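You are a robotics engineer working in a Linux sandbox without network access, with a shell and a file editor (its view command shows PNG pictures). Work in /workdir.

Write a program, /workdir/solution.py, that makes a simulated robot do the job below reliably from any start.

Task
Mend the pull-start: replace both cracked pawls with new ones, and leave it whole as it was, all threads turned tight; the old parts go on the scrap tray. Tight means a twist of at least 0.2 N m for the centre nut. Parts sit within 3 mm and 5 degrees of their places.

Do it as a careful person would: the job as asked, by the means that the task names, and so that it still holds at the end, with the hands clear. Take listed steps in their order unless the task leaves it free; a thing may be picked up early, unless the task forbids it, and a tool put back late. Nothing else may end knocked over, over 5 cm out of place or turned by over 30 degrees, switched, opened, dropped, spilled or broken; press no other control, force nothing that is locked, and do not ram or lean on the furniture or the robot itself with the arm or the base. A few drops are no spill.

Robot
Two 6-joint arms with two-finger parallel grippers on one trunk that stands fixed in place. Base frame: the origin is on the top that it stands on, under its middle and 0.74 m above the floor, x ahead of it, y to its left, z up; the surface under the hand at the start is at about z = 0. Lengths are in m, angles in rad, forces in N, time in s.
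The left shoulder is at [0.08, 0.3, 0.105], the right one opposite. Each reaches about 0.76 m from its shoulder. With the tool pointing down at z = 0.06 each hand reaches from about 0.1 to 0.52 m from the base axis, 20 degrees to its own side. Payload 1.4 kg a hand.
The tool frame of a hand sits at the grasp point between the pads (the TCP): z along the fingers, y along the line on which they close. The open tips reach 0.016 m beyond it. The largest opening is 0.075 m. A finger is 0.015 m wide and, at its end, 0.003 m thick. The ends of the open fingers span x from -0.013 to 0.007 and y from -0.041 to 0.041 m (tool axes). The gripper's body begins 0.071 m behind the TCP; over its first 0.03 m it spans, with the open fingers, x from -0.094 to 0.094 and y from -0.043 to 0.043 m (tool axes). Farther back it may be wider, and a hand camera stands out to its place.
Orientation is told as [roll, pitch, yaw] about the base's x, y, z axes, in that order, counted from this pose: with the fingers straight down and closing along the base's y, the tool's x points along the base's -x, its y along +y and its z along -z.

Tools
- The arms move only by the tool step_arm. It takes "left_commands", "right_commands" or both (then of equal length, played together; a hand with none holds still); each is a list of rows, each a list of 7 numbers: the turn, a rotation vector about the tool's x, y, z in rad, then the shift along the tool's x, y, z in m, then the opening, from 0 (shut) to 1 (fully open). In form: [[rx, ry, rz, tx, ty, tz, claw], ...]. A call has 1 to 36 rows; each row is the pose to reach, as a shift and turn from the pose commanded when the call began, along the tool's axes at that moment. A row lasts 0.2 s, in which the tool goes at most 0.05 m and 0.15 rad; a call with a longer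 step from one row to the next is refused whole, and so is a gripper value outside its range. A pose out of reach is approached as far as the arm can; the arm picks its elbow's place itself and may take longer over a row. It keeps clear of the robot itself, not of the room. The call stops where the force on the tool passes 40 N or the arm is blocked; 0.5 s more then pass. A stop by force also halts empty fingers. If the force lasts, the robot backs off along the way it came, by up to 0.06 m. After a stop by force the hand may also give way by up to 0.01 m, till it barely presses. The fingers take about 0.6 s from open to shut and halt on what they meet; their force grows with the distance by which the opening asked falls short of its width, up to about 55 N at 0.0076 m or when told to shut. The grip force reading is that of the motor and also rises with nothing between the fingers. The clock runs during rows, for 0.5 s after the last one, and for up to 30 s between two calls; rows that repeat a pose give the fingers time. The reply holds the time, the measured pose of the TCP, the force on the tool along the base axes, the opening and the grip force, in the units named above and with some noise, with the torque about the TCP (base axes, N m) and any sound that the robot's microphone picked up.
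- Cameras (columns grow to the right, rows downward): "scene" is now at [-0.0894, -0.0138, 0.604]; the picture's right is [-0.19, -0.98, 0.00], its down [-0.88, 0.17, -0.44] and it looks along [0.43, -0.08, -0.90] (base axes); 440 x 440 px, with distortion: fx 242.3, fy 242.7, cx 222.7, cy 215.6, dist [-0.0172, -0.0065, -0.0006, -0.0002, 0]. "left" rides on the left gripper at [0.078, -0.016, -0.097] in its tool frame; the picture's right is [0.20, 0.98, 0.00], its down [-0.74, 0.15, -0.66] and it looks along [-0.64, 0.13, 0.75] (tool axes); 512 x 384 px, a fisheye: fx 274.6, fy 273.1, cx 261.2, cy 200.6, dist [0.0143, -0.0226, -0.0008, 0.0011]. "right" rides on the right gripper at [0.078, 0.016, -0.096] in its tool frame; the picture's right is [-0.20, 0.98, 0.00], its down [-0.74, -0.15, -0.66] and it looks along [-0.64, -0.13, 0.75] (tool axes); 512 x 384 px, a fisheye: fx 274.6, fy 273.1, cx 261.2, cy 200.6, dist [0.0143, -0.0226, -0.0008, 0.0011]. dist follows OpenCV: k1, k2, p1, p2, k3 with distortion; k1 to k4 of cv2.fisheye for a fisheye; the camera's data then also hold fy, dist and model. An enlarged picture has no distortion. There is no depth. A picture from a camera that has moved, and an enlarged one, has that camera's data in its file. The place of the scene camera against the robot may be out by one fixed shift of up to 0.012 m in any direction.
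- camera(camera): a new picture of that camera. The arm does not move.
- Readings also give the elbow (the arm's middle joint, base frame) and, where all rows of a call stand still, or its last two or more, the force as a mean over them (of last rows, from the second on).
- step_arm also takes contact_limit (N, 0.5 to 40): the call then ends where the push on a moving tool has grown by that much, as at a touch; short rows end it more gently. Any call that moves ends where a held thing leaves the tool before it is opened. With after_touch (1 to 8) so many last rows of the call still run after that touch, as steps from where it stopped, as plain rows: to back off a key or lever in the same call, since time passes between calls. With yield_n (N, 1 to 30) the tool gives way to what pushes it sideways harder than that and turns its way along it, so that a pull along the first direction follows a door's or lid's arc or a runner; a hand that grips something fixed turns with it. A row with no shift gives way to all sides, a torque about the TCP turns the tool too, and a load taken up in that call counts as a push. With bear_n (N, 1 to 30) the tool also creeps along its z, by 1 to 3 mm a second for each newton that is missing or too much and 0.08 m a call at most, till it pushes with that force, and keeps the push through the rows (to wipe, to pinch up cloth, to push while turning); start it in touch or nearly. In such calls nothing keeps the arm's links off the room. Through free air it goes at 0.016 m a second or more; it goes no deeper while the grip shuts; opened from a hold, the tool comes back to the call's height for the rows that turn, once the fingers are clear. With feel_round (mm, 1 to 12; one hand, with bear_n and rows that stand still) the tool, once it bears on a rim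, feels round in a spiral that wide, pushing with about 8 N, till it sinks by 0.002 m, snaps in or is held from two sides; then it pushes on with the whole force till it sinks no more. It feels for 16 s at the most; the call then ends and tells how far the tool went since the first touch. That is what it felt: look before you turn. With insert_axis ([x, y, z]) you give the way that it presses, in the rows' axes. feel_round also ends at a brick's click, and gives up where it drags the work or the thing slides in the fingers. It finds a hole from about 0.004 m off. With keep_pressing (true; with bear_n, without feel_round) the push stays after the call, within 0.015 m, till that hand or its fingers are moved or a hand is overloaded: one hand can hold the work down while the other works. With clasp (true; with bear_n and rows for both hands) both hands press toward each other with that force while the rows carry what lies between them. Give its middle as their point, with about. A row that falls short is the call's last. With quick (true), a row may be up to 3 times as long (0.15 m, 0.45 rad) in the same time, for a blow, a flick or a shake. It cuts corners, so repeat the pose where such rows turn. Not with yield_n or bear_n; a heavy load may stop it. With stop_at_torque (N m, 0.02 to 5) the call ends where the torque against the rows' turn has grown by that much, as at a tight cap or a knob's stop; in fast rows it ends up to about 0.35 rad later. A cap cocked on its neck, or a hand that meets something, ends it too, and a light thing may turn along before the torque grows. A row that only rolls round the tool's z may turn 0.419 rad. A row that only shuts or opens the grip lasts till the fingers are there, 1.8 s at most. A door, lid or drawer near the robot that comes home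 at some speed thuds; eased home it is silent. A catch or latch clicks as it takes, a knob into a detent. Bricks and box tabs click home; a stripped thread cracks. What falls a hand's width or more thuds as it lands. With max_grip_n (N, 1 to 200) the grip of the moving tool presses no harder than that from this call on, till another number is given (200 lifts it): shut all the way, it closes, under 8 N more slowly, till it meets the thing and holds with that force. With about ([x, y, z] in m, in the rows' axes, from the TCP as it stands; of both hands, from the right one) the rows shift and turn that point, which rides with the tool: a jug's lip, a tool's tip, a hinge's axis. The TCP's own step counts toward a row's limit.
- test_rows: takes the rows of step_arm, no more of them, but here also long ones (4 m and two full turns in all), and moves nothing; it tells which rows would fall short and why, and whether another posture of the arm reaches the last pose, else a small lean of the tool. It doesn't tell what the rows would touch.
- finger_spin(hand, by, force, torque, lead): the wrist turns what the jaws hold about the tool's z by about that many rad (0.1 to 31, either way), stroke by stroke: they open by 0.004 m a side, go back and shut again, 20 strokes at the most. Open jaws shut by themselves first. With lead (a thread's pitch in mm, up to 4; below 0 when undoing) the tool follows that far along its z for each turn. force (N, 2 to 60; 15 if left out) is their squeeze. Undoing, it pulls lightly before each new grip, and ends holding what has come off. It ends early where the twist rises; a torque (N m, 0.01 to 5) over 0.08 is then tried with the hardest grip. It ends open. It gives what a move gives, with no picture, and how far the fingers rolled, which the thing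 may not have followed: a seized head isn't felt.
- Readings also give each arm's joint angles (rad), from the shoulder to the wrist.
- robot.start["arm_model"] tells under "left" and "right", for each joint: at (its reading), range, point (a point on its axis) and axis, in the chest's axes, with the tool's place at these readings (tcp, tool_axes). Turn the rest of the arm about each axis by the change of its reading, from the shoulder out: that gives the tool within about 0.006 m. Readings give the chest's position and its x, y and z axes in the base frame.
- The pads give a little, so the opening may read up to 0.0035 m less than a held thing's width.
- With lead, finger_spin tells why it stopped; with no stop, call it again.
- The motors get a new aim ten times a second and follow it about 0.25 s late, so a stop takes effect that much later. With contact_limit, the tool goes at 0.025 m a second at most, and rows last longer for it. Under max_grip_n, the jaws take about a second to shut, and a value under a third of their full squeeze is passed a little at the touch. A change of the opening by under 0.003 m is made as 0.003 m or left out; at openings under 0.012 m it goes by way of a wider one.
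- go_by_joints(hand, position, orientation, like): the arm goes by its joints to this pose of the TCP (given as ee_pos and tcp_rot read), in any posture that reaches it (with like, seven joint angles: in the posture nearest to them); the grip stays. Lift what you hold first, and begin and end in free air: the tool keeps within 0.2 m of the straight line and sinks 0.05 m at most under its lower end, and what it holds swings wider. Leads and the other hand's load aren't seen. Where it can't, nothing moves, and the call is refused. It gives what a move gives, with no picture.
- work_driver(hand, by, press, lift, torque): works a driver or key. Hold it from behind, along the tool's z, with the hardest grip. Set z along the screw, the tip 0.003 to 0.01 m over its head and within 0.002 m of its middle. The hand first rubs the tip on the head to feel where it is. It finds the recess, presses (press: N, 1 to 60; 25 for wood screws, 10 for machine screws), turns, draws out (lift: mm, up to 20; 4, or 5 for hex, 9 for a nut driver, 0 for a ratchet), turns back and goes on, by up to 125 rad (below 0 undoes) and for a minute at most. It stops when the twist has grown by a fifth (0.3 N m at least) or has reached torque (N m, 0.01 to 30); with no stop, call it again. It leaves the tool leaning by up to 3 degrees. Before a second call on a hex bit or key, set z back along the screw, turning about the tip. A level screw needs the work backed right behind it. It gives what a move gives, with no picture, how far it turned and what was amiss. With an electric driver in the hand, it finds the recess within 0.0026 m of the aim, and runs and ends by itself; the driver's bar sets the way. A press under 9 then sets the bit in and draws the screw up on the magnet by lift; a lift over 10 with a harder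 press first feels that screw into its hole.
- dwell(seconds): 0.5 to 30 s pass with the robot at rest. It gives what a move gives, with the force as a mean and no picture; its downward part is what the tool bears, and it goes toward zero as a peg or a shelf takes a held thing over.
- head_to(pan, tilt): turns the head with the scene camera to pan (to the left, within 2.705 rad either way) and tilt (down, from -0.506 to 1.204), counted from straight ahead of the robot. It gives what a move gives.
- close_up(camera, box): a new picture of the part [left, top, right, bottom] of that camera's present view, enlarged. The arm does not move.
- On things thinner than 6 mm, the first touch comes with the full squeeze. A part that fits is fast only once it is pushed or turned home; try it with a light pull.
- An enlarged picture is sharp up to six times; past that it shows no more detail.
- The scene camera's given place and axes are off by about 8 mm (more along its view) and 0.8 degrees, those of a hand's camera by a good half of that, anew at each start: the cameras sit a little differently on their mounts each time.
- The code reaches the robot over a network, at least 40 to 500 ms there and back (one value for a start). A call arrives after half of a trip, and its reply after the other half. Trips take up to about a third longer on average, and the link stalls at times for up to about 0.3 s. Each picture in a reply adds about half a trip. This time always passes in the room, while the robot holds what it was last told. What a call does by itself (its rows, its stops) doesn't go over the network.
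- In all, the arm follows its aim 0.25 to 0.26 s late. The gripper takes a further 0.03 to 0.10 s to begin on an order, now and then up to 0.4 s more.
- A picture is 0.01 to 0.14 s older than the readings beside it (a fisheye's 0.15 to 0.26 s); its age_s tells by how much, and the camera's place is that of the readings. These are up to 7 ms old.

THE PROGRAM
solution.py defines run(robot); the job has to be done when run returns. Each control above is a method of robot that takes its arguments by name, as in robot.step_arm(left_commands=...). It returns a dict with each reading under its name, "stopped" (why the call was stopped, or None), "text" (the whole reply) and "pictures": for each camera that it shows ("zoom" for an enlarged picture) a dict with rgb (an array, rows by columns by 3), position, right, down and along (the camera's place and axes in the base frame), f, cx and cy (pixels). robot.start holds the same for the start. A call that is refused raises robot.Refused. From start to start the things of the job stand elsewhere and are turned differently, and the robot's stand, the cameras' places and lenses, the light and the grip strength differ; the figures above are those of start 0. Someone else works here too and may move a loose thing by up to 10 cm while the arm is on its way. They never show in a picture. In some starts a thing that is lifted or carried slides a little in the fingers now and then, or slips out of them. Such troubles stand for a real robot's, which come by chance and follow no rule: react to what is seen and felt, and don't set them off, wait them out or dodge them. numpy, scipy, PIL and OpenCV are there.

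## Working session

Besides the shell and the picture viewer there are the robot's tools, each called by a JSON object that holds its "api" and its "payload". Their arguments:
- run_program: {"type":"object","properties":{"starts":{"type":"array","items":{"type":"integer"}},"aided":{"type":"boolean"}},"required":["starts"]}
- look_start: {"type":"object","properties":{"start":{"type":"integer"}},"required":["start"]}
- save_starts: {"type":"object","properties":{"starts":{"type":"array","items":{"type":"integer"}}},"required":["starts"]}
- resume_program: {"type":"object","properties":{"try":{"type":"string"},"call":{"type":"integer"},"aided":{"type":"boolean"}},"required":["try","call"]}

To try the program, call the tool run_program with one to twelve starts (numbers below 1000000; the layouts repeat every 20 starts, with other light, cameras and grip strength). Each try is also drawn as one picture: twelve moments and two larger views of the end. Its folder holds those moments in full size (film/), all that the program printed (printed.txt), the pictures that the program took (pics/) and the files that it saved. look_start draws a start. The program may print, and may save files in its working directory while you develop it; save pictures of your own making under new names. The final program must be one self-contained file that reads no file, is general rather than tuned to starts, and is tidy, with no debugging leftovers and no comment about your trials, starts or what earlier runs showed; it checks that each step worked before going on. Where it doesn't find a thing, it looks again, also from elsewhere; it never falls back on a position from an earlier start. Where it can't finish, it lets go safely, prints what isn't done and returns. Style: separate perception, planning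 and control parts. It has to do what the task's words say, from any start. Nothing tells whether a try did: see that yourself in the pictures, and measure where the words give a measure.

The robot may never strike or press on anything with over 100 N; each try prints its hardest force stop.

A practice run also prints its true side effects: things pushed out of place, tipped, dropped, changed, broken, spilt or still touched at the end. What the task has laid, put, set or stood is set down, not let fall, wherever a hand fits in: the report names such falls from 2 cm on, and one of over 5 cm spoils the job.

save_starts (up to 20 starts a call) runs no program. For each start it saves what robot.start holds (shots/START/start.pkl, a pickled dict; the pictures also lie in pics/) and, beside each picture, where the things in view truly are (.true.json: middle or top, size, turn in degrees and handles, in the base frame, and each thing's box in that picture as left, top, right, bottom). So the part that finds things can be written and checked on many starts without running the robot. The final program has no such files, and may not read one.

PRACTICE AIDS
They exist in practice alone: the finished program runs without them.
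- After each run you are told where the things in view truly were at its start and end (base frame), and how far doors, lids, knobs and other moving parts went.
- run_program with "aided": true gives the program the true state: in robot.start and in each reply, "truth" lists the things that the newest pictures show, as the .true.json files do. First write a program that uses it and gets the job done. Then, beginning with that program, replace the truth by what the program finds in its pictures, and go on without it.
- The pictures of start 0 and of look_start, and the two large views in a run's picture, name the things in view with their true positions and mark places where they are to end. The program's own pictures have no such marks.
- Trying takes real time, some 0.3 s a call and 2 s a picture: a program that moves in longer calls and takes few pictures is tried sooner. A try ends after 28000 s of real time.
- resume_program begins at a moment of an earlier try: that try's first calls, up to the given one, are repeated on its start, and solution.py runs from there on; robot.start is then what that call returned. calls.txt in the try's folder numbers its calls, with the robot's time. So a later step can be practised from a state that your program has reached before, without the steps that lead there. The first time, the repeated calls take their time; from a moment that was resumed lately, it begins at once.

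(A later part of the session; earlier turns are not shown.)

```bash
        return (points[:, 2] - self.under(points)).min()


class Bench:
    """The job board, laid out round the place where the housing was first seen, and the things on it."""
    BOARD = box(-0.12, 0.19, 0.36)

    def __init__(self, housing_pose):
        self.board = housing_pose
        self.housing = Housing(housing_pose)
        self.old_pawls = [Thing(OLD_PAWL, seat, self.housing) for seat in PAWL_SEATS]
        self.retainer = Thing(RETAINER, RETAINER_SEAT, self.housing)
        self.washer = Thing(WASHER, WASHER_SEAT, self.housing)
        self.nut = Thing(NUT, NUT_SEAT, self.housing)
        self.new_pawls, self.tray = [], None

    @property
    def things(self):
        tray = [self.tray] if self.tray else []
        return self.old_pawls + self.new_pawls + [self.retainer, self.washer, self.nut] + tray

    def inside_board(self, point):
        """How far a point is inside the board's edge, and that edge's outward direction."""
        local = carry(inverse(self.board), point)[:2]
        depths = np.r_[local - self.BOARD[0, :2], self.BOARD[2, :2] - local]
        ways = np.vstack([-self.board[:3, :2].T, self.board[:3, :2].T])
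        return depths.min(), ways[np.argmin(depths)]

    def floor(self, point):
        """The height of what a thing at this point lies on, and the carrier that this belongs to."""
        if apart(shift(*point), self.housing.pose) < Rim.inner:
            return REEL_TOP, self.housing
        if self.tray and np.all(np.abs(carry(inverse(self.tray.pose), point)[:2]) < TRAY_CONTOUR.points.max(0)[:2]):
            return self.tray.pose[2, 3] + TRAY_FLOOR, self.tray
        return BOARD_TOP * (self.inside_board(point)[0] > 0), None

    def terrain(self, margin, without=None):
        def post(pose, radius, top):
            return carry(pose, disc(radius / MM).points), top, False

        housing = self.housing.pose
        solids = [(carry(self.board, self.BOARD), BOARD_TOP, False),
                  (carry(housing, box(0, 0.13, 0.045)), REEL_TOP, False),
                  post(housing, 0.094, REEL_TOP), post(housing, 9 * MM, 53 * MM), post(housing, 4 * MM, STUD_TOP)]
        solids += [post(housing @ seat @ shift(*PAWL_HOLE), 2 * MM, PIN_TOP) for seat in PAWL_SEATS]
        # The robot's mast and feet, the leaflet behind the board, and what may stand beside the board.
        solids += [post(np.eye(4), 0.05, 0.05), post(np.eye(4), 0.025, 0.6)]
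        solids += [post(shift(0.06, y), 0.055, 0.3) for y in (-0.3, 0.3)]
        solids += [(carry(self.board, box(0.21 + depth, 0.5, 0.23)), 2.8 * depth + 0.03, False)
                   for depth in np.arange(0, 0.1, 0.01)]
        solids += [(carry(self.board @ shift(y=y), box(-0.12, 0.3, 0.1)), 0.15, False) for y in (-0.5, 0.5)]
        for thing in self.things:
            if thing is without:
                continue
            outline, pose = thing.kind.outline, thing.pose
            solids.append((carry(pose, outline.contour.points), pose[2, 3] + outline.levels[-1], thing is self.tray))
            if thing.kind.hub:
                solids.append(post(pose, thing.kind.hub[0], pose[2, 3] + thing.kind.hub[1]))
        return Terrain(solids, margin)
E
python3 - <<'E'
s=open('/workdir/src/40_arm.py').read()
s=s.replace('''        for first in range(0, len(aims), 18):
            back = inverse(self.linkage.pose(self.aim))
            part = [np.clip(aim, *(self.linkage.limits + [0.003, -0.003]).T) for aim in aims[first:first + 18]]''','''        for first in range(0, len(aims), self.ROWS):
            back = inverse(self.linkage.pose(self.aim))
            part = [self.within_limits(aim) for aim in aims[first:first + self.ROWS]]''')
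s=s.replace('''    ROW_SHIFT, ROW_TURN = 30 * MM, 0.13
''','''    ROWS, ROW_SHIFT, ROW_TURN = 36, 30 * MM, 0.12
''')
s=s.replace('''    def play(self, aims''','''    def within_limits(self, joints):
        return np.clip(joints, *(self.linkage.limits + [0.003, -0.003]).T)

    def play(self, aims''')
s=s.replace('''            foot, rest = self.linkage.points[0], self.linkage.rest
            bearing = np.arctan2(goal[1, 3] - foot[1], goal[0, 3] - foot[0])
            roll = wrap(yaw_of(goal @ POINTING_DOWN) - bearing)
            near = rest + np.r_[bearing * self.linkage.axes[0, 2], 0, 0, 0, 0, roll * self.linkage.axes[5, 2]]
''','''            near = self.linkage.rest + np.r_[self.bearing(goal) * self.linkage.axes[0, 2], 0, 0, 0, 0,
                                             self.roll(goal) * self.linkage.axes[5, 2]]
''')
s=s.replace('''    def solve(self, goal, near=None):''','''    @property
    def foot(self):
        return shift(*self.linkage.points[0, :2])

    def bearing(self, pose):
        """The direction in which a pose lies from the arm's foot."""
        return np.arctan2(pose[1, 3] - self.foot[1, 3], pose[0, 3] - self.foot[0, 3])

    def roll(self, tool):
        """How far a downward tool is turned away from its bearing."""
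        return wrap(yaw_of(tool @ POINTING_DOWN) - self.bearing(tool))

    def solve(self, goal, near=None):''')
s=s.replace('''    def margin(self, goal):
        joints = self.solve(goal)
''','''    def margin(self, goal):
        """How far the joints stay from their limits at this pose."""
        hopeful = apart(goal, self.foot) < 0.6 and abs(self.roll(goal)) < 135 * DEG
        joints = self.solve(goal) if hopeful else None
''')
a=s.index('    def route(self')
s=s[:a]+'''    def route(self, goal, pace=1.0, since=None):
        """Joint angles, a row apart, along the straight way to the goal."""
        since = self.joints if since is None else since
        start, end = self.calibration.pose(since), self.solve(goal)
        if end is None or self.linkage.margin(end) < -0.2:
            raise Trouble(f"the {self.side} arm cannot reach a place")
        length = np.linalg.norm(goal[:3, 3] - start[:3, 3])
        rows = int(max(length / self.ROW_SHIFT / pace, 1))
        while True:
            route = [since]
            for share in np.arange(1, rows + 1) / rows:
                near = since + share * (end - since)
                pose = self.calibration.pose(near)
                pose[:3, 3] = start[:3, 3] + share * (goal[:3, 3] - start[:3, 3])
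                joints = self.solve(pose, near)
                route.append(near if joints is None else joints)
            excess = self.longest_step(route)
            if excess <= 1 or rows > 3 * self.ROWS:
                return route[1:]
            rows = int(rows * excess) + 1

    def longest_step(self, route):
        """The longest step along a route, as a share of what a row may take."""
        poses = [self.linkage.pose(self.within_limits(joints)) for joints in route]
        steps = np.array([to_twist(inverse(a) @ b) for a, b in zip(poses, poses[1:])])
        return max(np.linalg.norm(steps[:, :3], axis=1).max() / self.ROW_TURN,
                   np.linalg.norm(steps[:, 3:], axis=1).max() / (1.3 * self.ROW_SHIFT))

    def led(self, route):
        """The aims that take the joints along a route in spite of their friction, and their last ways."""
        way, aims = np.zeros(6), []
        for step, joints in zip(np.diff([self.joints] + route, axis=0), route):
            way = np.where(np.abs(step) > 0.0004, np.sign(step), way)
            aims.append(joints + self.neutral + way * (self.lead[1] - self.neutral))
        return aims, way

    def follow(self, route, opening=None, free=True):
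        """Runs through the joint angles and comes to rest on the last, with the motors slack."""
        aims, way = self.led(route)
        aims += [aims[-1]] * 2 + [route[-1] + self.neutral]
        done = self.play(aims, None if opening is None else [opening / FULL_OPENING] * len(aims))
        short = self.within_limits(route[-1]) - self.joints
        if done and free and np.abs(short).max() > 0.04:
            self.aim = self.joints + self.neutral
        elif done and free:
            self.lead += 0.6 * np.clip(short, -0.006, 0.006) * np.array([way < 0, way > 0])
        return done

    def move(self, goal, opening=None, pace=1.0):
        """Moves straight through free air."""
        return self.follow(self.route(goal, pace), opening)

    def home_in(self, goal, within):
        """Corrects the pose till the tool point is that near the goal."""
        for _ in range(5):
            miss = to_twist(inverse(self.pose) @ goal)
            askew = np.linalg.norm(miss[:3]) > 0.8 * DEG
            if np.linalg.norm(miss[3:]) < within and not askew:
                break
            if askew or np.linalg.norm(miss[3:]) > 5 * MM:
                route = self.route(goal)
            else:
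                step = np.linalg.solve(self.linkage.jacobian(self.joints)[3:, :3], goal[:3, 3] - self.pose[:3, 3])
                route = [self.joints + np.r_[step, 0, 0, 0]]
            if not self.follow(route):
                break
        note("   home", _, dm(to_twist(inverse(self.pose) @ goal)))  # DEV

    def lower(self, goal, pace=0.15):
        """Goes down to a pose where it may meet something; returns by how much it stays above it."""
        self.follow(self.route(goal, pace), free=False)
        return self.pose[2, 3] - goal[2, 3]

    def set_opening(self, opening, **options):
        self.play([self.aim] * 2, [opening / FULL_OPENING] * 2, **options)
'''
open('/workdir/src/40_arm.py','w').write(s)

s=open('/workdir/src/50_eyes.py').read()
a=s.index('class Housing'); b=s.index('class Camera')
s=s[:a]+'''def recognise(view, bench, kind, guess, hidden=None):
    """The best fit of a thing that lies about as guessed: level, or else leaning on something."""
    outline = kind.outline
    far = view.pixels_per_mm(guess) < 2.5
    best = outline.match(view, guess, spread([1, 1, 10], [5, 5, 1 if far else 3]), hidden=hidden)
    depth, outward = bench.inside_board(guess[:3, 3])
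    ways = [outward] if abs(depth) < outline.radius and kind is not TRAY else []
    if best.support < SURE and kind is not TRAY:
        ways += [np.array([np.cos(angle), np.sin(angle), 0]) for angle in TURN[::30]]
    for way in ways:
        leaning = shift(*guess[:3, 3]) @ turn(np.cross(UP, way) * 20 * DEG) @ pose_of(guess[:3, :3])
        fit = outline.match(view, leaning, spread(10, 5), hidden=hidden, first_reach=2.5)
        if fit.support > best.support + 0.1:
            best = fit
    return best


'''+s[b:]
s=s.replace('''def blobs(mask''','''SURE = 0.7                         # the share of an outline that has to agree with the picture


def blobs(mask''')
s=s.replace('''    @staticmethod
    def _fit_rim''','''    def look_round(self, attempt):
        """Turns the head a little, to see from elsewhere."""
        pan, tilt = (-0.3, 1.1) if attempt % 2 else (0.15, 1.0)
        self.robot.head_to(pan=pan, tilt=tilt)

    def find(self, bench, kind, near, known):
        """Yields the poses of things of a kind, other than the known ones, starting near a pose."""
        self.take()
        tiles = [bench.board @ shift(x, y, BOARD_TOP) for x in (-0.13, 0.09) for y in (-0.26, 0, 0.26)]
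        for tile in sorted(tiles, key=lambda tile: apart(tile, near)):
            view = self.whole if kind is TRAY else self.enlarge(tile[:3, 3], 0.16)
            for guess in kind.outline.search(view, tile, 0.14):
                if any(apart(guess, pose) < 0.015 for pose in known):
                    continue
                close = self.enlarge(guess[:3, 3], 0.11) if kind is TRAY else view
                fit = recognise(close, bench, kind, self._grounded(bench, kind, view, guess))
                note("head", kind.name, dm(to_twist(fit.pose)), round(fit.support, 2))  # DEV
                if fit.support > SURE and not any(apart(fit.pose, pose) < 0.012 for pose in known):
                    known = known + [fit.pose]
                    yield fit.pose

    @staticmethod
    def _grounded(bench, kind, view, guess):
        """The guess, slid along the line of sight onto what it can lie on."""
        pixel = view.pixels(kind.outline.middle, guess)
        for height in (REEL_TOP, BOARD_TOP, 0.0):
            point = view.on_level(pixel, height + kind.outline.middle[2]) - kind.outline.middle
            if bench.floor(point)[0] > height - 3 * MM:
                break
        return flat(*point, yaw_of(guess))

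    @staticmethod
    def _fit_rim''')
s=s.replace('''    def __init__(self, arm, housing):
        super().__init__(arm.robot, arm.side)
        self.arm, self.housing = arm, housing
''','''    def __init__(self, arm, bench):
        super().__init__(arm.robot, arm.side)
        self.arm, self.bench, self.housing = arm, bench, bench.housing
        self.calibrated = False
''')
s=s.replace('''    def _sight_rim(self, view):
        arm, housing = self.arm, self.housing.pose
        tool = arm.pose
''','''    def locate(self, thing):
        """Sees just where a thing lies that should be near the fingers."""
        if not self.look() and thing.carrier is self.housing:
            raise Lost(self.housing)
        kind, hidden = thing.kind, self.hidden()
        view = self.enlarge(carry(thing.pose, kind.outline.middle), kind.outline.radius + 18 * MM)
        for guess in kind.outline.search(view, thing.pose, 18 * MM, hidden)[:3]:
            fit = recognise(view, self.bench, kind, guess, hidden)
            note("locate", kind.name, dm(to_twist(inverse(thing.pose) @ fit.pose)), round(fit.support, 2))  # DEV
            record("fit", what="locate", name=kind.name, guess=thing.pose, pose=fit.pose, support=fit.support, housing=self.housing.pose)  # DEV
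            if fit.support > SURE:
                thing.settle(fit.pose, None if kind is TRAY else self.bench.floor(fit.pose[:3, 3])[1])
                return
        raise Lost(thing)

    def measure_held(self, part):
        """Sees, after a look, how the part sits between the pads; false if it is not made out."""
        outline, hidden = part.kind.outline, self.hidden()
        view = self.enlarge(carry(part.pose, outline.middle), outline.radius + 10 * MM)
        square = turn(UP * (0 if outline.period else yaw_of(inverse(part.local) @ POINTING_DOWN)))
        expected = part.pose @ square
        fits = []
        for pitch, drop in ((0, 0), (0, 3), (12, 0), (-12, 0), (12, 4), (-12, 4), (25, 2), (-25, 2)):
            start = expected @ shift(z=-drop * MM) @ turn([0, pitch * DEG, 0])
            fits.append(outline.match(view, start, spread([0.7, 6, 0.7], [2, 0.5, 2]), None, hidden, 2.5))
            if fits[-1].support > 0.85:
                break
        fit = max(fits, key=lambda fit: fit.support)
        note("held", part.kind.name, len(fits), dm(to_twist(inverse(expected) @ fit.pose)), round(fit.support, 2))  # DEV
        record("fit", what="held", name=part.kind.name, guess=expected, pose=fit.pose, support=fit.support, housing=self.housing.pose)  # DEV
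        if fit.support > SURE:
            part.settle(fit.pose @ inverse(square), self.arm)
        return fit.support > SURE

    def _sight_rim(self, view):
        arm, housing = self.arm, self.housing.pose
        tool = arm.pose
        if self.housing.touched and self.calibrated and apart(tool, housing) > 0.1:
            return False
''')
open('/workdir/src/50_eyes.py','w').write(s)
E
cat > src/60_planner.py <<'E'


# ---------------------------------------------------------------------------------------------
# Planning: where parts may go, and which hand takes them there in which grip
# ---------------------------------------------------------------------------------------------

HOVER = 27 * MM                    # how high over its grip a hand looks at a part
PLAY = 11 * MM                     # by how much the fingers open wider than a part


class Seat:
    """A part's place on the housing, which it reaches down a pin or the stud."""

    def __init__(self, bench, local, post_top):
        self.carrier, self.local, self.post_top = bench.housing, local, post_top

    @property
    def pose(self):
        return self.carrier.pose @ self.local

    def poses(self, part):
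        return [self.pose]

    def holds(self, part):
        miss = inverse(self.pose) @ part.pose
        askew = abs(yaw_of(miss)) if part.kind.outline.period else 0
        return (apart(miss, np.eye(4)) < 2 * MM and abs(miss[2, 3]) < 3 * MM
                and askew < 3 * DEG and tilt_of(miss) < 4 * DEG)


class TrayFloor:
    """The two halves of the scrap tray."""

    def __init__(self, bench):
        self.bench, self.carrier = bench, bench.tray

    def poses(self, part):
        tray = levelled(self.carrier.pose, np.zeros(3))
        others = [thing.pose for thing in self.bench.things if thing.carrier is self.carrier and thing is not part]
        spots = [tray @ shift(x, 0, TRAY_FLOOR) for x in (-24 * MM, 24 * MM)]
        free = [spot for spot in spots if all(apart(spot, other) > 0.03 for other in others)]
        return [spot @ turn(UP * yaw) for spot in free or spots for yaw in TURN[::15]]

    def holds(self, part):
        return part.carrier is self.carrier


class Clearing:
    """Free spots on the board, those near a favourite point first."""

    def __init__(self, bench, favourite):
        self.bench, self.favourite, self.carrier = bench, shift(*favourite), None

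    def spots(self, part):
        bench, room = self.bench, part.kind.outline.radius + 0.02
        terrain = bench.terrain(room, without=part)
        grid = np.stack(np.meshgrid(np.arange(-0.1, 0.19, 0.015), np.arange(-0.33, 0.34, 0.015), BOARD_TOP), -1)
        points = carry(bench.board, grid.reshape(-1, 3))
        points = points[terrain.under(points) < BOARD_TOP + MM]
        spots = []
        for point in sorted(points, key=lambda point: apart(shift(*point), self.favourite)):
            if bench.inside_board(point)[0] > room - 0.01 and all(apart(shift(*point), spot) > 0.04 for spot in spots):
                spots.append(shift(*point))
                yield spots[-1]

    def poses(self, part):
        return [spot @ turn(UP * yaw) for spot in islice(self.spots(part), 1) for yaw in TURN[::20]]

    def holds(self, part):
        return part.carrier is None


Leg = namedtuple("Leg", "ease hand grip stop final")


class Planner:
    """Rates grips by how far the joints stay from their limits, and joins them into legs."""
    AMPLE, FAIR, LEAST = 0.3, 0.13, 0.0

    def __init__(self, bench, hands):
        self.bench, self.hands = bench, hands
        self.middle = Clearing(bench, (bench.board[0, 3] - 0.05, 0, 0))

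    @staticmethod
    def grips(kind):
        """The tool's poses in a part's axes, each with what speaks against it."""
        yaws = (0, np.pi) if kind.outline.period else TURN[::15]
        return [(raised(flat(*kind.grip, yaw), 6.5 * MM * abs(np.sin(lean))) @ POINTING_DOWN
                 @ turn([0, lean, 0]) @ shift(z=-TIP), 0.35 * abs(lean))
                for lean in np.array([0, 10, -10, 20, -20]) * DEG for yaw in yaws]

    def ease(self, hand, tool, kind, terrain):
        """The joints' margin at a grip, or -1 where the hand has no room."""
        if terrain.clearance(carry(tool, hand_points(kind.width + PLAY))) < 0:
            return -1.0
        margin = hand.arm.margin(raised(tool, HOVER))
        return min(margin, self.AMPLE) - 0.02 * abs(hand.arm.roll(tool))

    def _rate(self, part, poses, terrain, seated=False):
        """The ease of each pose of the part, hand and grip.  A pawl is seated with its hole in view."""
        kind = part.kind
        return np.array([[[-1.0 if seated and kind.outline.period and grip[0, 0] > 0
                           else self.ease(hand, pose @ grip, kind, terrain) - drawback
                           for grip, drawback in self.grips(kind)] for hand in self.hands] for pose in poses])

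    def lying(self, part):
        """The pose by which a part is gripped: level, and over the board's edge if it leans on that."""
        pose = levelled(part.pose, part.kind.grip)
        if tilt_of(part.pose) > 8 * DEG:
            pose[2, 3] = max(pose[2, 3], BOARD_TOP + 2 * MM - part.kind.grip[2])
        return pose

    def leg(self, part, destination, at_work):
        """How to take a part to its destination, or else to a spot from which it can get there."""
        terrain, seated = self.bench.terrain(2 * MM, without=part), isinstance(destination, Seat)
        goals = destination.poses(part)
        here = self._rate(part, [self.lying(part)], terrain)[0]
        here[[hand is not at_work for hand in self.hands]] -= 0.02
        there = self._rate(part, goals, terrain, seated)
        best = self._best(part, np.minimum(here, there), goals, True)
        if seated and tilt_of(part.pose) > 8 * DEG:
            best = best._replace(ease=min(best.ease, self.LEAST))
        for spot in islice(self.middle.spots(part), 4):
            if best.ease > self.FAIR:
                break
            stops = [spot @ turn(UP * yaw) for yaw in TURN[::10]]
            between = self._rate(part, stops, terrain)
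            onward = np.minimum(between, there.max(0)).max((1, 2))
            relay = self._best(part, np.minimum(np.minimum(here, between), onward[:, None, None]), stops, False)
            if relay.ease > best.ease + 0.03:
                best = relay
        if best.ease < self.LEAST:
            raise Trouble(f"no hand has room and reach for the {part.kind.name}")
        return best

    def _best(self, part, eases, stops, final):
        if not len(stops):
            return Leg(-1.0, None, None, None, final)
        stop, hand, grip = np.unravel_index(np.argmax(eases), eases.shape)
        return Leg(eases.max(), self.hands[hand], self.grips(part.kind)[grip][0], stops[stop], final)

    def release_pose(self, hand, part, poses):
        """Of these poses of a held part, the one that the hand reaches best as it holds it, or None."""
        terrain = self.bench.terrain(2 * MM, without=part)
        eases = [self.ease(hand, pose @ inverse(part.local), part.kind, terrain) for pose in poses]
        return poses[int(np.argmax(eases))] if max(eases, default=-1) > -0.05 else None

    def way(self, arm, goal, part=None, opening=None):
        """Joint angles to the goal that pass over whatever is in between, and no higher than need be."""
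        terrain = self.bench.terrain(8 * MM, without=part)
        points = hand_points(arm.opening if opening is None else max(arm.opening, opening))
        if part is not None:
            points = np.vstack([points, carry(part.local, part.underside())])
        poses = [arm.calibration.pose(joints) for joints in [arm.joints] + arm.route(goal, 0.8)]
        if apart(poses[0], goal) < 6 * MM and len(poses) < 4:
            return arm.route(goal)
        needs = []
        for start, end in zip(poses, poses[1:]):
            between = [blend(start, end, share) for share in (0, 0.33, 0.67, 1)]
            needs.append(max(pose[2, 3] - terrain.clearance(carry(pose, points)) for pose in between) + 6 * MM)
        needs = np.minimum(ndimage.maximum_filter1d(needs + needs[-1:], 3, mode="nearest"), 0.2)
        route = [arm.joints]
        for number, (pose, need) in enumerate(zip(poses, needs)):
            lift = max(need - pose[2, 3], 0) if need < 0.2 else 0
            if number or lift:
                route += arm.route(raised(pose, lift), 1.0 if number else 0.4, route[-1])
            if lift and number in (0, len(poses) - 1):
                route.append(route[-1])
        return route[1:] + arm.route(goal, 0.5, route[-1])
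E
cat > src/70_handler.py <<'E'


# ---------------------------------------------------------------------------------------------
# Control: taking parts, setting them down and seating them
# ---------------------------------------------------------------------------------------------

class Handler:
    """Brings parts to their destinations with either hand, and finds them again when they are lost."""
    GRIP_FORCE = 30

    def __init__(self, head, arms, bench):
        self.head, self.bench = head, bench
        self.hands = [Hand(arm, bench) for arm in arms]
        self.planner = Planner(bench, self.hands)
        self.at_work = None

    # -- Getting about

    def load(self, hand):
        return next((thing for thing in self.bench.things if thing.carrier is hand.arm), None)

    def travel(self, hand, goal, opening=None):
        part = self.load(hand)
        done = hand.arm.follow(self.planner.way(hand.arm, goal, part, opening), opening)
        self.check_hold(hand)
        if not done:
            raise Hindered(f"the {hand.name} arm was stopped on its way")

    def check_hold(self, hand):
        part = self.load(hand)
        if part is not None and hand.arm.opening < part.kind.width - 4.5 * MM:
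            print(f"The {part.kind.name} slipped out of the {hand.name} hand.")
            point = part.pose[:3, 3]
            height, carrier = self.bench.floor(point)
            part.settle(flat(*point[:2], height, yaw_of(part.pose)), carrier)
            self.bench.housing.touched |= carrier is self.bench.housing
            hand.arm.follow(hand.arm.route(raised(hand.arm.pose, 0.015)), part.kind.width + PLAY)
            raise Hindered("a part slipped out")

    def park(self):
        """Takes the hand that is at work back to its own side."""
        if self.at_work is not None:
            self.travel(self.at_work, parking_pose(self.at_work.arm))
            self.at_work = None

    def use(self, hand):
        """Gives the bench over to this hand."""
        if self.at_work is not hand:
            self.park()
            self.at_work = hand
        if not hand.calibrated:
            self.calibrate(hand)

    def calibrate(self, hand):
        """Looks at the fingers, and at the rim from several sides."""
        arm, housing = hand.arm, self.bench.housing
        side = np.sign(arm.foot[1, 3])
        for attempt in range(3):
            x, y = housing.pose[:2, 3]
            spot = shift(x - 0.02 - 0.02 * attempt, y + side * 0.18, 0.125)
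            self.travel(hand, spot @ turn(UP * -side * (55 - 15 * attempt) * DEG) @ POINTING_DOWN, 0.045)
            self.survey_housing()
            housing.touched = False
            found = hand.find_fingers(hand.take(), 22)
            if found and hand.find_fingers(hand.enlarge((0, 0, 4 * MM), 0.04), 12) and hand.look():
                break
        else:
            raise Trouble(f"the {hand.name} hand does not make out its fingers and the housing")
        distance, bearing = apart(arm.foot, housing.pose), arm.bearing(housing.pose)
        spot = arm.foot @ turn(UP * bearing) @ shift(min(distance, 0.36), 0, 0.113)
        for roll in np.array([1, 0, -1]) * (90 if distance < 0.38 else 55) * DEG:
            self.travel(hand, spot @ turn(UP * roll) @ POINTING_DOWN)
            hand.look()
        hand.calibrated = True

    # -- Finding things

    def survey_housing(self):
        """Checks with the head whether the housing has been moved."""
        housing, pose = self.bench.housing, self.head.find_housing()
        if pose is not None and (apart(pose, housing.pose) > 6 * MM or abs(yaw_of(inverse(pose) @ housing.pose)) > 0.06):
            housing.pose, housing.touched = pose, True
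        return pose is not None

    def find_again(self, thing):
        """Clears the head's view and searches the bench, from other angles if need be."""
        part = self.at_work and self.load(self.at_work)
        if part is not None:
            self.set_aside(self.at_work, part)
        self.park()
        for attempt in range(3):
            if attempt:
                self.head.look_round(attempt)
            if not self.survey_housing():
                continue
            if thing is self.bench.housing:
                thing.touched = True
                return
            known = [other.pose for other in self.bench.things if other is not thing and other.kind is thing.kind]
            for pose in self.head.find(self.bench, thing.kind, thing.pose, known):
                thing.settle(pose, None if thing.kind is TRAY else self.bench.floor(pose[:3, 3])[1])
                return
        raise Trouble(f"the {'housing' if thing is self.bench.housing else thing.kind.name} is not to be found")

    def persist(self, action, tries):
        """Repeats an action till it tells that it is done, getting over what goes wrong on the way."""
        lost, reason = None, "it did not succeed"
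        for _ in range(tries):
            try:
                if lost is not None:
                    self.find_again(lost)
                    lost = None
                if action():
                    return
            except Lost as trouble:
                lost, reason = trouble.thing, trouble
                note("LOST", getattr(lost, "kind", [0])[0])  # DEV
            except Hindered as trouble:
                reason = trouble
                note("HINDERED", trouble)  # DEV
        raise Trouble(f"after several tries, {reason}")

    # -- Moving parts

    def bring(self, part, destination):
        """Moves a part, leg by leg, till it is seen to lie at its destination."""
        def one_leg():
            if isinstance(part.carrier, Arm):
                self.deliver(self.at_work, part, destination)
            elif not destination.holds(part):
                leg = self.planner.leg(part, destination, self.at_work)
                note("leg", part.kind.name, leg.hand.name, round(leg.ease, 2), leg.final, dm(to_twist(leg.grip @ POINTING_DOWN))[:3], dm(to_twist(leg.stop))[2:])  # DEV
                if self.take(leg.hand, part, leg.grip):
                    self.deliver(leg.hand, part, destination, None if leg.final else leg.stop)
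            return not isinstance(part.carrier, Arm) and destination.holds(part)
        self.persist(one_leg, 10)

    def take(self, hand, part, grip):
        """Picks a part up; false if it lies otherwise than was planned for, or is missed."""
        arm, kind = hand.arm, part.kind
        self.use(hand)
        planned = self.planner.lying(part)
        self.travel(hand, raised(planned @ grip, HOVER), kind.width + PLAY)
        hand.locate(part)
        pose = self.planner.lying(part)
        if apart(pose, planned) > 8 * MM or abs(yaw_of(inverse(planned) @ pose)) > 8 * DEG:
            return False
        goal = pose @ grip
        route = arm.route(raised(goal, 0.6 * HOVER), 0.5)
        arm.follow(route + arm.route(goal, 0.3, route[-1]))
        arm.home_in(goal, 1.2 * MM)
        arm.set_opening(0, max_grip_n=self.GRIP_FORCE)
        on_housing = part.carrier is self.bench.housing
        self.bench.housing.touched |= on_housing
        note("grip", kind.name, round(arm.opening / MM, 1), dm(to_twist(inverse(arm.pose) @ goal)))  # DEV
        if not -3.5 * MM < arm.opening - kind.width < 1.5 * MM:
            self.let_go(hand, kind)
            return False
        self.hold(hand, part)
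        if on_housing:
            top = STUD_TOP if apart(part.pose, self.bench.housing.pose) < 0.01 else PIN_TOP
            arm.follow(arm.route(raised(arm.pose, max(top + 7 * MM - part.pose[2, 3], 5 * MM)), 0.15), free=False)
            self.check_hold(hand)
            hand.look()
        return True

    @staticmethod
    def hold(hand, part):
        """Notes that the pads have squared the part up between them."""
        local = inverse(hand.arm.pose) @ part.pose
        tipped = np.arcsin(local[1, 2])
        local = turn([tipped * np.sign(local[2, 2]), 0, 0]) @ local
        if part.kind.outline.period:
            local = local @ turn(UP * -np.arctan(local[1, 0] / local[1, 1]))
        local[:3, 3] = carry(inverse(hand.arm.pose), part.pose[:3, 3]) * [1, 0, 1]
        part.local, part.carrier = local, hand.arm

    def let_go(self, hand, kind):
        arm = hand.arm
        arm.set_opening(kind.width + PLAY)
        arm.move(raised(arm.pose, HOVER), pace=0.4)

    def release(self, hand, part, pose, carrier):
        """Lets go of a part that rests at about this pose, and looks at how it lies."""
        part.settle(pose, carrier)
        self.let_go(hand, part.kind)
        hand.locate(part)

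    def deliver(self, hand, part, destination, relay=None):
        """Sets a held part down at the relay pose or its destination, or failing that nearby."""
        if relay is None and isinstance(destination, Seat):
            done = self.seat(hand, part, destination)
        elif relay is None:
            done = self.set_down(hand, part, lambda: destination.poses(part), destination.carrier)
        else:
            done = self.set_down(hand, part, lambda: [relay])
        if not done:
            self.set_aside(hand, part)

    def set_aside(self, hand, part):
        """Sets a held part down on a free spot nearby, level if the hand can reach that."""
        for spot in islice(Clearing(self.bench, part.pose[:3, 3]).spots(part), 8):
            as_held = pose_of(part.pose[:3, :3], spot[:3, 3])
            as_held = raised(as_held, BOARD_TOP - carry(as_held, part.underside())[:, 2].min())
            for poses in ([spot @ turn(UP * yaw) for yaw in TURN[::10]], [as_held]):
                if self.set_down(hand, part, lambda: poses):
                    return
        raise Trouble(f"there is no place to set the {part.kind.name} down")

    def set_down(self, hand, part, poses, tray=None):
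        """Lowers a held part onto one of the poses and lets go; false if none is reached or free."""
        arm = hand.arm
        goal = self.planner.release_pose(hand, part, poses())
        if goal is not None and tray is not None:
            self.travel(hand, raised(goal @ inverse(part.local), HOVER + 5 * MM))
            hand.locate(tray)
            goal = self.planner.release_pose(hand, part, poses())
        if goal is None:
            return False
        tool = goal @ inverse(part.local)
        self.travel(hand, raised(tool, 7 * MM))
        rest = arm.lower(raised(tool, -1.5 * MM))
        note("down", part.kind.name, round(rest / MM, 1), arm.force)  # DEV
        self.check_hold(hand)
        if rest > 8 * MM:
            arm.move(raised(tool, HOVER))
            return False
        self.release(hand, part, flat(*part.pose[:2, 3], goal[2, 3], yaw_of(part.pose)), tray)
        return True

    def seat(self, hand, part, seat):
        """Threads a held part onto its pin or the stud; false if it has to be gripped anew."""
        arm = hand.arm
        for offset in np.array([(0, 0), (1, 0), (-1, 0), (0, 1), (0, -1)]) * 1.3 * MM:
            if not self.line_up(hand, part, seat):
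                return False
            heading = yaw_of(arm.pose @ POINTING_DOWN)
            tool = shift(*carry(turn(UP * heading), (*offset, 0))) @ seat.pose @ inverse(part.local)
            entry = seat.post_top - seat.pose[2, 3]
            arm.home_in(raised(tool, entry + 3 * MM), 0.4 * MM)
            self.bench.housing.touched = True
            rest = arm.lower(raised(tool, entry - 6 * MM), 0.08)
            note("enter", part.kind.name, round(rest / MM, 1), dm(to_twist(inverse(arm.pose) @ tool)), arm.force)  # DEV
            if rest < 2.5 * MM + max(6 * MM - entry, 0) and entry > 6 * MM:
                rest = arm.lower(raised(tool, -1.5 * MM))
                note("seated", part.kind.name, round(rest / MM, 1), dm(to_twist(inverse(arm.pose) @ tool)), arm.force)  # DEV
            self.check_hold(hand)
            if rest < max(4 * MM, 7.5 * MM - entry) and arm.pose[2, 3] - tool[2, 3] < 3 * MM:
                self.release(hand, part, seat.pose, seat.carrier)
                return True
            arm.move(raised(tool, entry + 6 * MM), pace=0.2)
        return False

    def line_up(self, hand, part, seat):
        """Holds the part over its seat and measures both; false if the part sits badly in the fingers."""
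        for _ in range(3):
            if self.planner.release_pose(hand, part, [seat.pose]) is None:
                return False
            above = raised(seat.pose, seat.post_top + 7 * MM - seat.pose[2, 3])
            self.travel(hand, above @ inverse(part.local))
            if not hand.look():
                raise Lost(self.bench.housing)
            if not hand.measure_held(part):
                return False
            miss = inverse(seat.pose) @ part.pose
            if apart(miss, np.eye(4)) < 4 * MM and tilt_of(miss) < 3 * DEG:
                return True
        return False


def parking_pose(arm):
    return arm.foot @ shift(0.25, 0, 0.21) @ POINTING_DOWN @ turn([0, -30 * DEG, 0])
E
cat > src/80_nut.py <<'E'


# ---------------------------------------------------------------------------------------------
# Control: turning the centre nut
# ---------------------------------------------------------------------------------------------

class NutTurner:
    """Turns the nut on its stud in strokes of the wrist, following the thread and the housing."""
    SWING = 115 * DEG              # the wrist's roll to either side
    FAST, SLOW = 0.38, 0.1         # rad a row
    SHUT, OPEN = NUT.width - 5 * MM, NUT.width + 15 * MM
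    TIGHT = 0.4                    # N m

    def __init__(self, handler):
        self.handler, self.bench = handler, handler.bench
        self.nut, self.housing = self.bench.nut, self.bench.housing
        self.hand = None

    def tool(self, roll, height):
        """The tool's pose on the nut, when the nut's foot is at this height."""
        housing = self.housing.pose
        return flat(*housing[:2, 3], height + NUT.grip[2] + TIP, self.hand.arm.bearing(housing) + roll) @ POINTING_DOWN

    def sweep(self, start, end, height, rise, step):
        """Aims for a roll about the stud that begins and ends gently."""
        arm, rows = self.hand.arm, int(abs(end - start) / step) + 2
        shares = np.r_[(np.arange(rows - 1) + 0.5) / (rows - 1), 1]
        route = [arm.solve(self.tool(start + share * (end - start), height + share * rise)) for share in shares]
        if any(joints is None for joints in route):
            raise Trouble("the nut is out of reach")
        return arm.led(route)[0]

    def ready(self, roll):
        """Brings the open fingers round the nut at this roll; returns the height of the nut's foot."""
        handler, nut = self.handler, self.nut
        self.hand = min(handler.hands, key=lambda hand: apart(hand.arm.foot, self.housing.pose))
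        handler.use(self.hand)
        arm = self.hand.arm
        if apart(arm.pose, self.housing.pose) > 8 * MM or arm.pose[2, 3] > self.tool(0, nut.pose[2, 3])[2, 3] + 8 * MM:
            handler.travel(self.hand, raised(self.tool(roll, nut.pose[2, 3]), 0.02), self.OPEN)
            self.measure()
            arm.move(self.tool(roll, nut.pose[2, 3]), pace=0.3)
        else:
            aims = [arm.joints + arm.neutral] * 2 + self.sweep(arm.roll(arm.pose), roll, nut.pose[2, 3], 0, self.FAST)
            arm.play(aims + aims[-1:], [self.OPEN / FULL_OPENING] * (len(aims) + 1), quick=True)
        self.measure()
        arm.home_in(self.tool(roll, nut.pose[2, 3]), 1.5 * MM)
        return nut.pose[2, 3]

    def measure(self):
        """Sees where the housing has crept to, and how high the nut is on the stud."""
        if not self.hand.look():
            raise Lost(self.housing)
        view = self.hand.enlarge(carry(self.nut.pose, NUT.outline.middle), 0.025)
        fit = NUT.outline.match(view, self.nut.pose, spread(0.3, [0.3, 0.3, 3]), hidden=self.hand.hidden(), first_reach=2.5)
        note("   nut at", dm(to_twist(inverse(self.housing.pose) @ fit.pose))[[0, 1, 3, 4, 5]], round(fit.support, 2), "housing", dm(to_twist(inverse(self.bench.board) @ self.housing.pose))[2:5])  # DEV
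        record("fit", what="nut", name="nut", guess=self.nut.pose, pose=fit.pose, support=fit.support, housing=self.housing.pose)  # DEV
        if fit.support < 0.5:
            raise Lost(self.nut)
        self.nut.local = shift(z=fit.pose[2, 3])

    def stroke(self, way, step, press=0.0, **options):
        """One stroke, counterclockwise if way is 1; false if it was stopped.  The fingers stay shut."""
        height = self.ready(-way * self.SWING)
        arm, rise = self.hand.arm, way * PITCH * self.SWING / np.pi
        arm.set_opening(self.SHUT, max_grip_n=200)
        if arm.opening < NUT.width - 3.5 * MM:
            raise Lost(self.nut)
        aims = self.sweep(-way * self.SWING, way * self.SWING, height - press, rise, step)
        self.housing.touched = True
        done = arm.play(aims + aims[-1:], quick=True, **options)
        self.nut.local = shift(z=height + rise * done)
        note("stroke", way, step, done, "roll", round(arm.roll(arm.pose) / DEG), "F", arm.force, "M", arm.moment, round(arm.opening / MM, 1), arm.reply["stopped"])  # DEV
        return done

    def comes_off(self):
        """Pulls lightly at the gripped nut and tells whether it follows."""
        arm = self.hand.arm
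        arm.play([arm.joints + arm.neutral])
        before = arm.pose
        arm.play(arm.led([arm.solve(raised(before, 4 * MM))])[0] * 2)
        note("   pull", round((arm.pose[2, 3] - before[2, 3]) / MM, 1), arm.force)  # DEV
        return arm.pose[2, 3] - before[2, 3] > 1.5 * MM

    def undo(self):
        """One stroke outward; true when the nut has come off and is in the hand."""
        if self.nut.carrier is not self.housing or apart(self.nut.pose, self.housing.pose) > 5 * MM:
            return True
        self.stroke(1, self.FAST)
        if self.nut.pose[2, 3] < THREAD_START[2, 3] - 2 * PITCH or not self.comes_off():
            return False
        arm = self.hand.arm
        self.nut.settle(levelled(arm.pose @ shift(z=TIP) @ POINTING_DOWN, np.zeros(3)) @ shift(*-NUT.grip), arm)
        arm.set_opening(0, max_grip_n=Handler.GRIP_FORCE)
        arm.follow(arm.route(raised(arm.pose, STUD_TOP + 7 * MM - self.nut.pose[2, 3]), 0.15), free=False)
        self.handler.check_hold(self.hand)
        self.hand.look()
        return True

    def do_up(self):
        """One stroke inward; true when the nut has met its seat and has been tightened."""
        left = self.nut.pose[2, 3] - NUT_SEAT[2, 3]
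        starting = left > THREAD_START[2, 3] - NUT_SEAT[2, 3] - PITCH
        if left > 2.5 * MM:
            done = self.stroke(-1, self.FAST * (0.5 if starting else 1), 3 * MM * starting, stop_at_torque=0.25)
        else:
            done = self.stroke(-1, self.SLOW, stop_at_torque=0.12)
        return not done and left < 3 * MM and self.tighten()

    def tighten(self):
        """Twists on in small steps, bearing down so that the housing stays put, till the twist is enough."""
        arm = self.hand.arm
        if arm.roll(arm.pose) < 25 * DEG - self.SWING:
            return False
        start = arm.solve(raised(arm.pose, -8 * MM), arm.joints) + arm.neutral
        start[5] = arm.joints[5]
        for lead in np.arange(0.04, 0.35, 0.025):
            arm.play([start - np.eye(6)[5] * lead * arm.linkage.axes[5, 2]] * 3)
            note("   tighten", round(lead, 3), "lag", round((arm.aim - arm.joints)[5], 3), "F", arm.force, "M", arm.moment, arm.reply["stopped"])  # DEV
            if abs(arm.moment[2]) > self.TIGHT:
                break
        twist = abs(arm.moment[2])
        arm.play([arm.joints + arm.neutral] * 2)
        return twist > self.TIGHT
E
cat > src/90_job.py <<'E'


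# ---------------------------------------------------------------------------------------------
# Planning: the steps of the job
# ---------------------------------------------------------------------------------------------

class Job:
    """The steps in the leaflet's order."""

    def __init__(self, robot):
        self.head = Head(robot)
        self.arms = [Arm(robot, side) for side in ("left", "right")]
        self.bench = self.handler = self.turner = None

    def steps(self):
        return [("find the parts", self.take_stock),
                ("undo the centre nut", self.undo_nut),
                ("set the nut aside", lambda: self.set_aside(self.bench.nut)),
                ("take the washer off", lambda: self.set_aside(self.bench.washer)),
                ("take the retainer off", lambda: self.set_aside(self.bench.retainer)),
                ("scrap the first cracked pawl", lambda: self.scrap(0)),
                ("scrap the second cracked pawl", lambda: self.scrap(1)),
                ("fit the first new pawl", lambda: self.fit(self.bench.new_pawls[0], PAWL_SEATS[1], PIN_TOP)),
                ("fit the second new pawl", lambda: self.fit(self.bench.new_pawls[1], PAWL_SEATS[0], PIN_TOP)),
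                ("fit the retainer", lambda: self.fit(self.bench.retainer, RETAINER_SEAT, STUD_TOP)),
                ("fit the washer", lambda: self.fit(self.bench.washer, WASHER_SEAT, STUD_TOP)),
                ("start the nut", lambda: self.fit(self.bench.nut, THREAD_START, STUD_TOP)),
                ("tighten the nut", self.tighten_nut)]

    def take_stock(self):
        for arm in self.arms:
            route = arm.route(raised(arm.pose, 0.075) @ turn([0, -25 * DEG, 0]))
            arm.follow(route + arm.route(parking_pose(arm), since=route[-1]))
        for attempt in range(3):
            if attempt:
                self.head.look_round(attempt)
            pose = self.head.find_housing()
            if pose is None:
                continue
            bench = self.bench = Bench(pose)
            beside = pose @ shift(0, -0.2)
            trays = list(islice(self.head.find(bench, TRAY, beside, []), 1))
            pawls = list(islice(self.head.find(bench, NEW_PAWL, beside @ shift(-0.1), []), 2))
            if trays and len(pawls) == 2:
                bench.tray, bench.new_pawls = Thing(TRAY, trays[0]), [Thing(NEW_PAWL, pawl) for pawl in pawls]
                self.handler = Handler(self.head, self.arms, bench)
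                self.turner = NutTurner(self.handler)
                return
        raise Trouble("the pull-start, the scrap tray and two new pawls are not all to be seen")

    def undo_nut(self):
        self.handler.persist(self.turner.undo, 20)

    def set_aside(self, part):
        self.handler.bring(part, Clearing(self.bench, carry(self.bench.board, (0.02, 0.17, 0))))

    def scrap(self, number):
        self.handler.bring(self.bench.old_pawls[number], TrayFloor(self.bench))

    def fit(self, part, local, post_top):
        self.handler.bring(part, Seat(self.bench, local, post_top))

    def tighten_nut(self):
        self.handler.persist(self.turner.do_up, 24)

    def clear_hands(self):
        """Sets down what is held, lets go and takes the hands away."""
        hand = self.handler and self.handler.at_work
        if hand:
            part = self.handler.load(hand)
            if part is not None:
                self.handler.set_aside(hand, part)
            hand.arm.set_opening(max(hand.arm.opening, NUT.width + PLAY))
            self.handler.park()


def run(robot):
    job = Job(robot)
    job, first = resumed(job, robot)  # DEV
    steps = job.steps()
    for number, (name, step) in enumerate(steps):
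        if skip(job, number, first, name): continue  # DEV
        try:
            step()
        except (Trouble, robot.Refused) as trouble:
            print(f"Could not {name}: {trouble}.")
            print("Not done: " + "; ".join(name for name, _ in steps[number:]) + ".")
            break
    else:
        print("Both pawls are replaced and the nut is tight.")
    try:
        job.clear_hands()
    except (Trouble, robot.Refused) as trouble:
        print(f"Could not take the hands clear: {trouble}.")
E
python3 - <<'E'
s=open('/workdir/src/10_geometry.py').read()
s=s.replace('from collections import namedtuple\n','from collections import namedtuple\nfrom itertools import islice\n')
s=s.replace('''class Lost(Trouble)''','''class Hindered(Trouble):
    """Something went wrong that another try may get over."""


class Lost(Trouble)''')
open('/workdir/src/10_geometry.py','w').write(s)
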